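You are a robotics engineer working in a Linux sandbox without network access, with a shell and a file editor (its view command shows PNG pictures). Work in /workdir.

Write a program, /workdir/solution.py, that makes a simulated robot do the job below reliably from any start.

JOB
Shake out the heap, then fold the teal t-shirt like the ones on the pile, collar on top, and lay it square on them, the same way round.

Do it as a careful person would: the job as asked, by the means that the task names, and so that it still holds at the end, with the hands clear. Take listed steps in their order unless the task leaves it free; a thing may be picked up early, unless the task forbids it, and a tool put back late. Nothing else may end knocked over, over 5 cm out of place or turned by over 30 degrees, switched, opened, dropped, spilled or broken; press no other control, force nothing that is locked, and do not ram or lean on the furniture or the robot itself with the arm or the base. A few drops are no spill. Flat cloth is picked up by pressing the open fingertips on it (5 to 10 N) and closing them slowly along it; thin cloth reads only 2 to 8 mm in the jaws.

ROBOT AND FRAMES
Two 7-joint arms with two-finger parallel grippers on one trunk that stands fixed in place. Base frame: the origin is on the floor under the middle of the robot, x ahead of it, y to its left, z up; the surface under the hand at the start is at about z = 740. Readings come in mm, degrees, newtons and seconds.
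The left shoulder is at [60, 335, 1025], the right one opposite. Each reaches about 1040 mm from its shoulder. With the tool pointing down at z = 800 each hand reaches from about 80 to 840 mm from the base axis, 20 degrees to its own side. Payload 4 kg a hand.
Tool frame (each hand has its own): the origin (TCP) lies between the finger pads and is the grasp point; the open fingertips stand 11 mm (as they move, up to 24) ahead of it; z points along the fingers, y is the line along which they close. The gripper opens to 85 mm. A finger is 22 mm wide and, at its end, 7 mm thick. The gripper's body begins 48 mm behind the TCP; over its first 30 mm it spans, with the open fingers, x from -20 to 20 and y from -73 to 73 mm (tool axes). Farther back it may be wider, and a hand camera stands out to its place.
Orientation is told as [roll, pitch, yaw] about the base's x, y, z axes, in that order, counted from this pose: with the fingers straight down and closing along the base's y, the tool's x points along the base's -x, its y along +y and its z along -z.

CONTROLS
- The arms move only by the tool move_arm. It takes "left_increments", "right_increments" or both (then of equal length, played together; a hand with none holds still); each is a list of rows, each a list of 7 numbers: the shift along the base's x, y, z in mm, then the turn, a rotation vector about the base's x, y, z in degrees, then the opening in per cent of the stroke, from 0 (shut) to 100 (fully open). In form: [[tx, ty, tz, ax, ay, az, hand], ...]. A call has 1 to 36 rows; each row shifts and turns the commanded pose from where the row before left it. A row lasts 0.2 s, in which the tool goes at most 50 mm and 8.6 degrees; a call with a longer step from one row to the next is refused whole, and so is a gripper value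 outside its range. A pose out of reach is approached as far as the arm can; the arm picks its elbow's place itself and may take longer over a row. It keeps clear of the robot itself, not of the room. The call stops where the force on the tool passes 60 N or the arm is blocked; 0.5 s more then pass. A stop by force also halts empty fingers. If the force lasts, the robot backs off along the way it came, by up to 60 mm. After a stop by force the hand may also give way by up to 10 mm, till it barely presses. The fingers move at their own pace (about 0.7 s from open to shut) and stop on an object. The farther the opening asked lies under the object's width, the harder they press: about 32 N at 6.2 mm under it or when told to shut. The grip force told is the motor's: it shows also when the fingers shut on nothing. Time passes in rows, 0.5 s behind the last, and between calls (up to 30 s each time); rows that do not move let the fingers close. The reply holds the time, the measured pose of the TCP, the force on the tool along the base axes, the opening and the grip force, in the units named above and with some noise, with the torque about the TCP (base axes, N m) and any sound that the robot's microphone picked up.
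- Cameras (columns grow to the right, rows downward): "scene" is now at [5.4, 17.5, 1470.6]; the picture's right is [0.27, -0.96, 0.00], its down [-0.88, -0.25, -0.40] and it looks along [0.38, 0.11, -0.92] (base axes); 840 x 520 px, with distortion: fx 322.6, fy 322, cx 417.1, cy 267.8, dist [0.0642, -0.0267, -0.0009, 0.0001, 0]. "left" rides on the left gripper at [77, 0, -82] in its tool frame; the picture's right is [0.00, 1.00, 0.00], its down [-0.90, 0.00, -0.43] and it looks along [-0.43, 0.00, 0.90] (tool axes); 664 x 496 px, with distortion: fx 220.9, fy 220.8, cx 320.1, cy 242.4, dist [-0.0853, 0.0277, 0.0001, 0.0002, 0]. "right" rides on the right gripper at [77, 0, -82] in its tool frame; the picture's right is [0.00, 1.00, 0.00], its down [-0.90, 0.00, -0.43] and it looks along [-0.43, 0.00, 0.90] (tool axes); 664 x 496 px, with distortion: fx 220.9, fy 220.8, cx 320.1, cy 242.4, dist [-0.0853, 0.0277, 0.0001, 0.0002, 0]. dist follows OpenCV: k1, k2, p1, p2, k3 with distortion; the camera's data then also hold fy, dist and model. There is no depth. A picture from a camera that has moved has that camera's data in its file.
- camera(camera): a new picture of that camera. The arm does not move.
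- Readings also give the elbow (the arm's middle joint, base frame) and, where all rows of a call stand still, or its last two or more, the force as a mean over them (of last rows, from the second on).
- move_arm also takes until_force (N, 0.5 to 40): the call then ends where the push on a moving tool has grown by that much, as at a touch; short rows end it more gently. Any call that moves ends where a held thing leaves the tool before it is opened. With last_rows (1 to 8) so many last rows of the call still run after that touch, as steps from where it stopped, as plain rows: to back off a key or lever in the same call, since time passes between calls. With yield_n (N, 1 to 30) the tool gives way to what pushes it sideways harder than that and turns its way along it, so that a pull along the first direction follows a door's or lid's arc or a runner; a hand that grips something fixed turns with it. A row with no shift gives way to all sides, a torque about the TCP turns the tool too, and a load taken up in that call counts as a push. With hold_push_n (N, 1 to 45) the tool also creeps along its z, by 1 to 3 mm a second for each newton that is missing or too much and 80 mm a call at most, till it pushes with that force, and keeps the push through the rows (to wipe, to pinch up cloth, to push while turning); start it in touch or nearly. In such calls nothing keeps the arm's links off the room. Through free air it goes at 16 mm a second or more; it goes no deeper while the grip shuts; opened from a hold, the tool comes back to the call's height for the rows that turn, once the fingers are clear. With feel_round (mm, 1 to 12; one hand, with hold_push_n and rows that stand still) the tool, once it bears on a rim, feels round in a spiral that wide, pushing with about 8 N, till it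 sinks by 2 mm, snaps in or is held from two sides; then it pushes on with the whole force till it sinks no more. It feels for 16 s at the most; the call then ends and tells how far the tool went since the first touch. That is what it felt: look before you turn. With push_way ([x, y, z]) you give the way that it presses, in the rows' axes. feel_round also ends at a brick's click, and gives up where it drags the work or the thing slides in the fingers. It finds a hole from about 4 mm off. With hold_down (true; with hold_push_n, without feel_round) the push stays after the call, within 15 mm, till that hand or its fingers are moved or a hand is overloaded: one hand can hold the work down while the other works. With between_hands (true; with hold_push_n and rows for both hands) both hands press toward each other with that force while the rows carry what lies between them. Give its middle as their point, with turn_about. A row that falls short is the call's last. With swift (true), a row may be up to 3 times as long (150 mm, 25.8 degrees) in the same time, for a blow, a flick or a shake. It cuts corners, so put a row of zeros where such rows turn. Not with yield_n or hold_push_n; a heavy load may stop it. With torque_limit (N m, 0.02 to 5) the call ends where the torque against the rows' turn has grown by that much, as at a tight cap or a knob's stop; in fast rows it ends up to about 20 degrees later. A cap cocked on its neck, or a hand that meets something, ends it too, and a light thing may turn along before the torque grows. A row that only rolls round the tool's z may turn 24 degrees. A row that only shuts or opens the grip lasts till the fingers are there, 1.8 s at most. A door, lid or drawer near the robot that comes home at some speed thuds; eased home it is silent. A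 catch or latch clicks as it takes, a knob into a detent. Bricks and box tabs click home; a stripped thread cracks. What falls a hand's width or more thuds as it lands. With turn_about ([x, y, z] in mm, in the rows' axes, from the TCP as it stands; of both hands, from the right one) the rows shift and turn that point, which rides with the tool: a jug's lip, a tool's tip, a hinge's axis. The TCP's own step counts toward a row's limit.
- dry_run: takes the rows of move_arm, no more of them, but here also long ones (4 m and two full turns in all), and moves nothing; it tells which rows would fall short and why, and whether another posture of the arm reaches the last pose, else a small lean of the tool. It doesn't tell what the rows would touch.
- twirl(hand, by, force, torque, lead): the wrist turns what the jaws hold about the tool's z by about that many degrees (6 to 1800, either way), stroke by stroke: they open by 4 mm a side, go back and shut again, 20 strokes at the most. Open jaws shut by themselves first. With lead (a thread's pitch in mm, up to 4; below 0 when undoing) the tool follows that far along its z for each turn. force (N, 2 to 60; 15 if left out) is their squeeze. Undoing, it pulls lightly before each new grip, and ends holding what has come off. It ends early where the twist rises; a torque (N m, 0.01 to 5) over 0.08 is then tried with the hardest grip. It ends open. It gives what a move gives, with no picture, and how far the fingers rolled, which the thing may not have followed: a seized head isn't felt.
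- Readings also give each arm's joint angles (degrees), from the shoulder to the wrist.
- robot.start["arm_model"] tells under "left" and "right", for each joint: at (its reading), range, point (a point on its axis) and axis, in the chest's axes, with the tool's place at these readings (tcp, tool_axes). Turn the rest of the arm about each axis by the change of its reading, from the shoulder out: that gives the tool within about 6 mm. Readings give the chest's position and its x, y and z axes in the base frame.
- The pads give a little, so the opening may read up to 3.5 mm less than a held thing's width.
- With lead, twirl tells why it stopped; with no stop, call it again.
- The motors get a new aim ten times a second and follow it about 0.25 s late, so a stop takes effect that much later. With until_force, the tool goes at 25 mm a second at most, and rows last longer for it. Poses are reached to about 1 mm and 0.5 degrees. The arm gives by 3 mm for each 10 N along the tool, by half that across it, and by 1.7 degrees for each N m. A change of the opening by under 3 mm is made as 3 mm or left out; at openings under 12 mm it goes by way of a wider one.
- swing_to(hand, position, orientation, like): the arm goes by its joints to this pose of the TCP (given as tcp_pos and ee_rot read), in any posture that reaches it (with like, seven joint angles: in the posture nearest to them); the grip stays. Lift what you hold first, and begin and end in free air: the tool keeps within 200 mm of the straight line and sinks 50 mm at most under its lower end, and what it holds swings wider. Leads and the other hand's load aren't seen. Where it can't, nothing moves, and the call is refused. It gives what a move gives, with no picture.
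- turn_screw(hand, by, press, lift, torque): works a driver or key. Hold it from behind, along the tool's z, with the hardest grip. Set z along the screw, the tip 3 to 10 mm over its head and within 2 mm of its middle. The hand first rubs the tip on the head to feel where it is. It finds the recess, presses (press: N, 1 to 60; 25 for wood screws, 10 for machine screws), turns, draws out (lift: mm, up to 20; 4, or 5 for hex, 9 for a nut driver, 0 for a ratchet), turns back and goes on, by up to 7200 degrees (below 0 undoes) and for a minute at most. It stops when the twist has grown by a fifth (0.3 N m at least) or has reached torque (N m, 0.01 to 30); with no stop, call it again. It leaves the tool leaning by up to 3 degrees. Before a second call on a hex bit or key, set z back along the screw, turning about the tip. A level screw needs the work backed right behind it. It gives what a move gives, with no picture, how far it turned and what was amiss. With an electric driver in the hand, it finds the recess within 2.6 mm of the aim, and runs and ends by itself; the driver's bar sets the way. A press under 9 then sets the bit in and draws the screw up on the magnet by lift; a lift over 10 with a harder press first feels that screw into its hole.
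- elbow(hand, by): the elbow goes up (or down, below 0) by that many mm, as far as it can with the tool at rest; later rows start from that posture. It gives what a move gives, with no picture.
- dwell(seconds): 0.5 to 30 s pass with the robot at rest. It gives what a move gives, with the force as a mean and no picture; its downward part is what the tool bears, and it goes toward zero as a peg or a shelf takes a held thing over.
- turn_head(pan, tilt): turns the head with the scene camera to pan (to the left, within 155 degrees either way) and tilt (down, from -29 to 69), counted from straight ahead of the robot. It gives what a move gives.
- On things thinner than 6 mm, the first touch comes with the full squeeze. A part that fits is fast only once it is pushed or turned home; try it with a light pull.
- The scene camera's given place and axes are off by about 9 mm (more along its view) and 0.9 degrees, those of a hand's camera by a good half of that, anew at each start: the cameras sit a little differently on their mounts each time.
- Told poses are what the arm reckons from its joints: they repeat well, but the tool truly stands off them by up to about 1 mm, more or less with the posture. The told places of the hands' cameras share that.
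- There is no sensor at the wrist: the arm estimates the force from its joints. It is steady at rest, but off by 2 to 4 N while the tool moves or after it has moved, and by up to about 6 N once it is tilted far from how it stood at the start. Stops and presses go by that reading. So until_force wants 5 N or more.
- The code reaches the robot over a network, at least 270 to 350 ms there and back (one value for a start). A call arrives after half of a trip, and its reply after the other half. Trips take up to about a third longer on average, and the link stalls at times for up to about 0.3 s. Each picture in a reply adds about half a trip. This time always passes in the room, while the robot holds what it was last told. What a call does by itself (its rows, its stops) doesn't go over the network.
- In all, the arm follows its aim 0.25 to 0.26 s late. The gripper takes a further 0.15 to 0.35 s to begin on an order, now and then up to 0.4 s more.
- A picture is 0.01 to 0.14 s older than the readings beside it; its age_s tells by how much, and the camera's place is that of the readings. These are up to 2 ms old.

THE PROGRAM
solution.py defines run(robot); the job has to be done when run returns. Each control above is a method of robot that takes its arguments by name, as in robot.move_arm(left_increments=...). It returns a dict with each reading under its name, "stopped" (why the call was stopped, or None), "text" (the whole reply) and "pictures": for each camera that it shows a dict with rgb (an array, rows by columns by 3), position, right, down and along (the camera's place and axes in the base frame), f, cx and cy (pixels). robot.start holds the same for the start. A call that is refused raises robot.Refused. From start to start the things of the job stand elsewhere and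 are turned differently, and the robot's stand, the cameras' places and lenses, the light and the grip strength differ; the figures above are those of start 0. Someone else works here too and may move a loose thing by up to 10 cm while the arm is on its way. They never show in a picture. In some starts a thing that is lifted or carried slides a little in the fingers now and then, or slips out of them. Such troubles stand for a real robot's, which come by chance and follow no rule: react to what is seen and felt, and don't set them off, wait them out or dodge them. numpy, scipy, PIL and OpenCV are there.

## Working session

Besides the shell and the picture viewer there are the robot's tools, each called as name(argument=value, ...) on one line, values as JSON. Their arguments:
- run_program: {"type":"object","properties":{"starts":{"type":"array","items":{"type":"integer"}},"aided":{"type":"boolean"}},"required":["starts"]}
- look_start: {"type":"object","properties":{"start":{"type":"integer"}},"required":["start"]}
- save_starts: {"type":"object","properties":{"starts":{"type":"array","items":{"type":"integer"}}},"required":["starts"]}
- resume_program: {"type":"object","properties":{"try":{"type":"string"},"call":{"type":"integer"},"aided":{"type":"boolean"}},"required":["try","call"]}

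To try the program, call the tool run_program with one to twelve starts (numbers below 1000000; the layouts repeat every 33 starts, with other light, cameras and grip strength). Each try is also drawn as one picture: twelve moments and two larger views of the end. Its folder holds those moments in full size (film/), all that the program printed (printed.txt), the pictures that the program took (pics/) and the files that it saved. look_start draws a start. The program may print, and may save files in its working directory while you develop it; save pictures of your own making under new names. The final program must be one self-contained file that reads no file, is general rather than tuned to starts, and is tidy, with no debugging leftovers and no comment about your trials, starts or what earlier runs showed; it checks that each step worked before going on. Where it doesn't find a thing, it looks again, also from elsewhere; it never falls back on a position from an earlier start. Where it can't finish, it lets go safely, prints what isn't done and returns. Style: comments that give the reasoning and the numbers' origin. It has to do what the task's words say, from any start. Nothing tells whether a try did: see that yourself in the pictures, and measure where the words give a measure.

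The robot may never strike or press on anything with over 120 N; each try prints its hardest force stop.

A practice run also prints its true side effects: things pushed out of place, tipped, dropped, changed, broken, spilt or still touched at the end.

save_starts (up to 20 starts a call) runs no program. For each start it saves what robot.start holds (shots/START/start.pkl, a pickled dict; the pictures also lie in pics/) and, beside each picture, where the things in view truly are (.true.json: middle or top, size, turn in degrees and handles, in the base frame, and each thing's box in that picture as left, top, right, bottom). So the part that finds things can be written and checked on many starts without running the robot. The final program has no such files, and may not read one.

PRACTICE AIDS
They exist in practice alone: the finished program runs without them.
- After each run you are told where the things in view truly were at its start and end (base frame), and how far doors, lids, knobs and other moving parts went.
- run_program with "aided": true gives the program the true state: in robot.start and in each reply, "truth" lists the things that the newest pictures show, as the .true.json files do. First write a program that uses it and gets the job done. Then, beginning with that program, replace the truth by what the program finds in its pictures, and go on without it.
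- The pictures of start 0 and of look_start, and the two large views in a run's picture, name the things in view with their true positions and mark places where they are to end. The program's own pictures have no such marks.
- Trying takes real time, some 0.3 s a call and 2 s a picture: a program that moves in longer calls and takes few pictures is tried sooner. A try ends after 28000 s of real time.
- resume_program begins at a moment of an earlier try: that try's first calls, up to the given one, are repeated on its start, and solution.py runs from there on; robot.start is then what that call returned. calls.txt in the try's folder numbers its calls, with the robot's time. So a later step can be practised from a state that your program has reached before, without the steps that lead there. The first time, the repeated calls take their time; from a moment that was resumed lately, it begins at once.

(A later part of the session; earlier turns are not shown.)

View /workdir/dev/s.jpg

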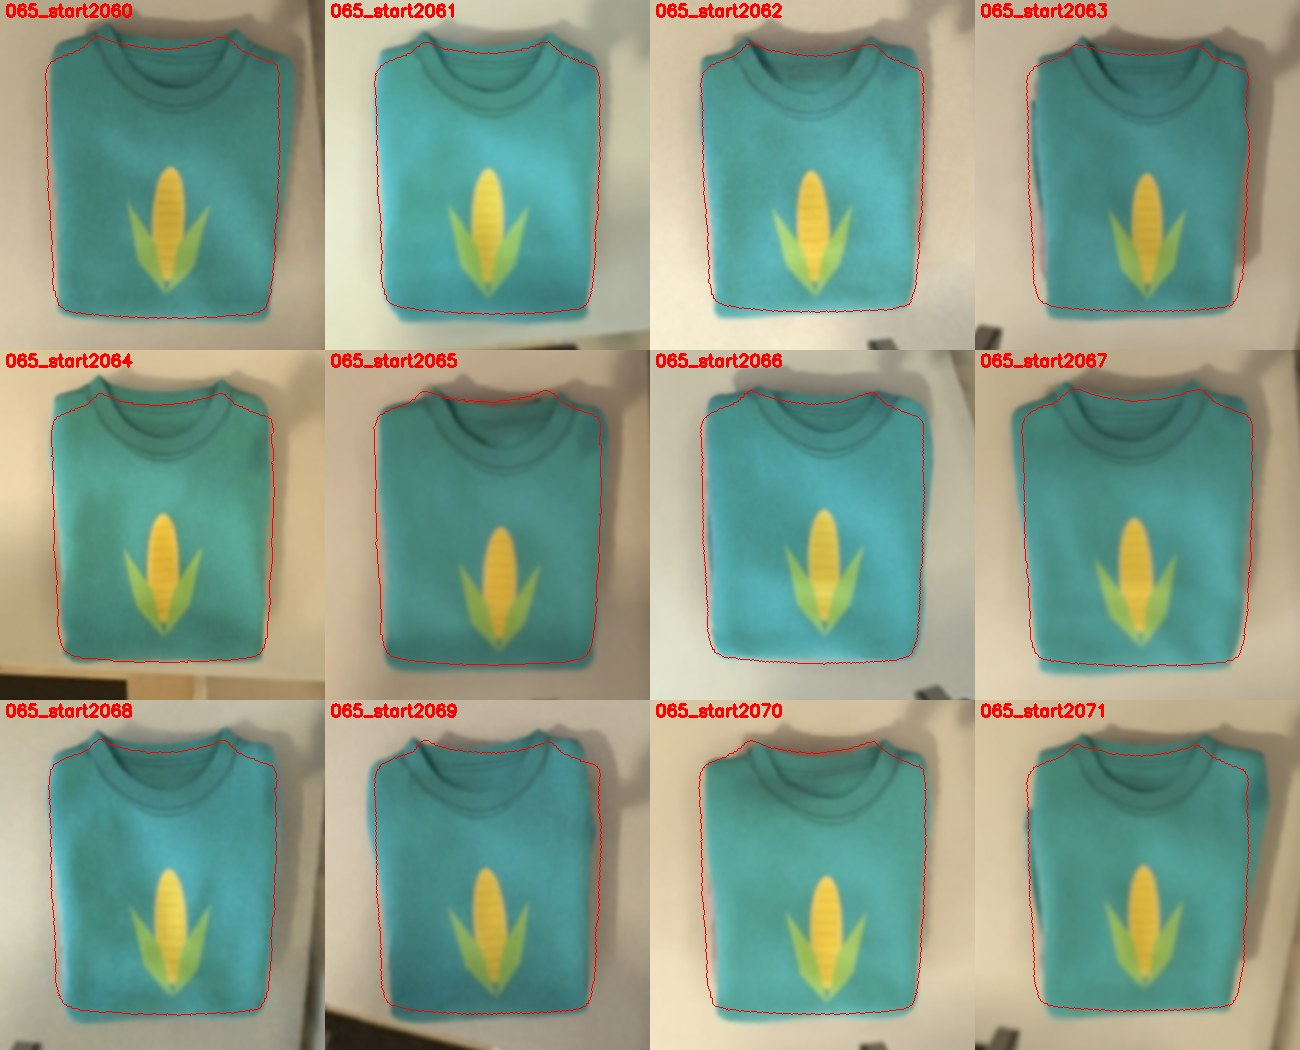

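View /workdir/runs/065_start2071/film.png

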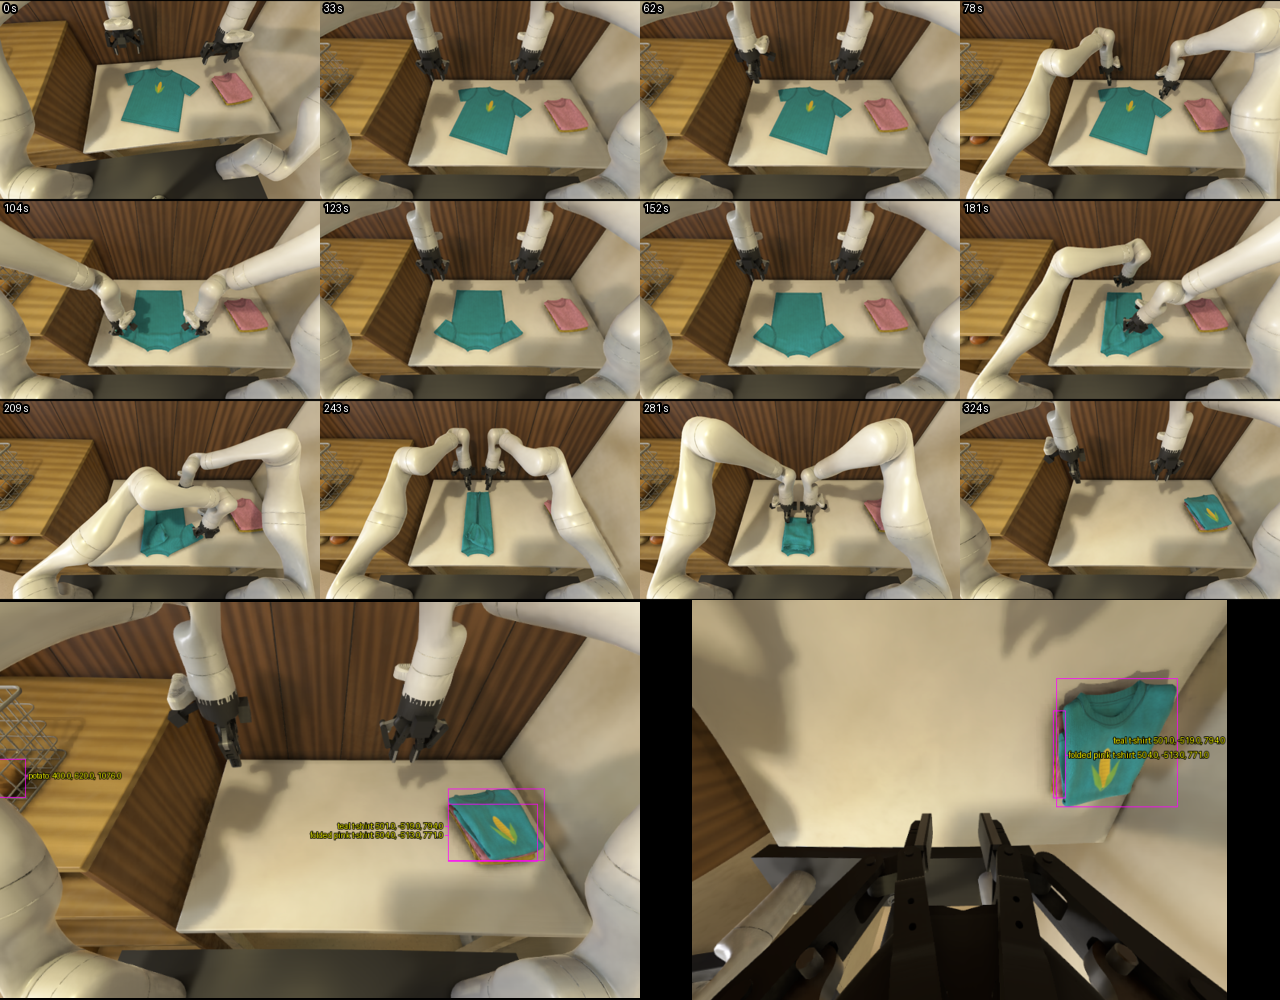

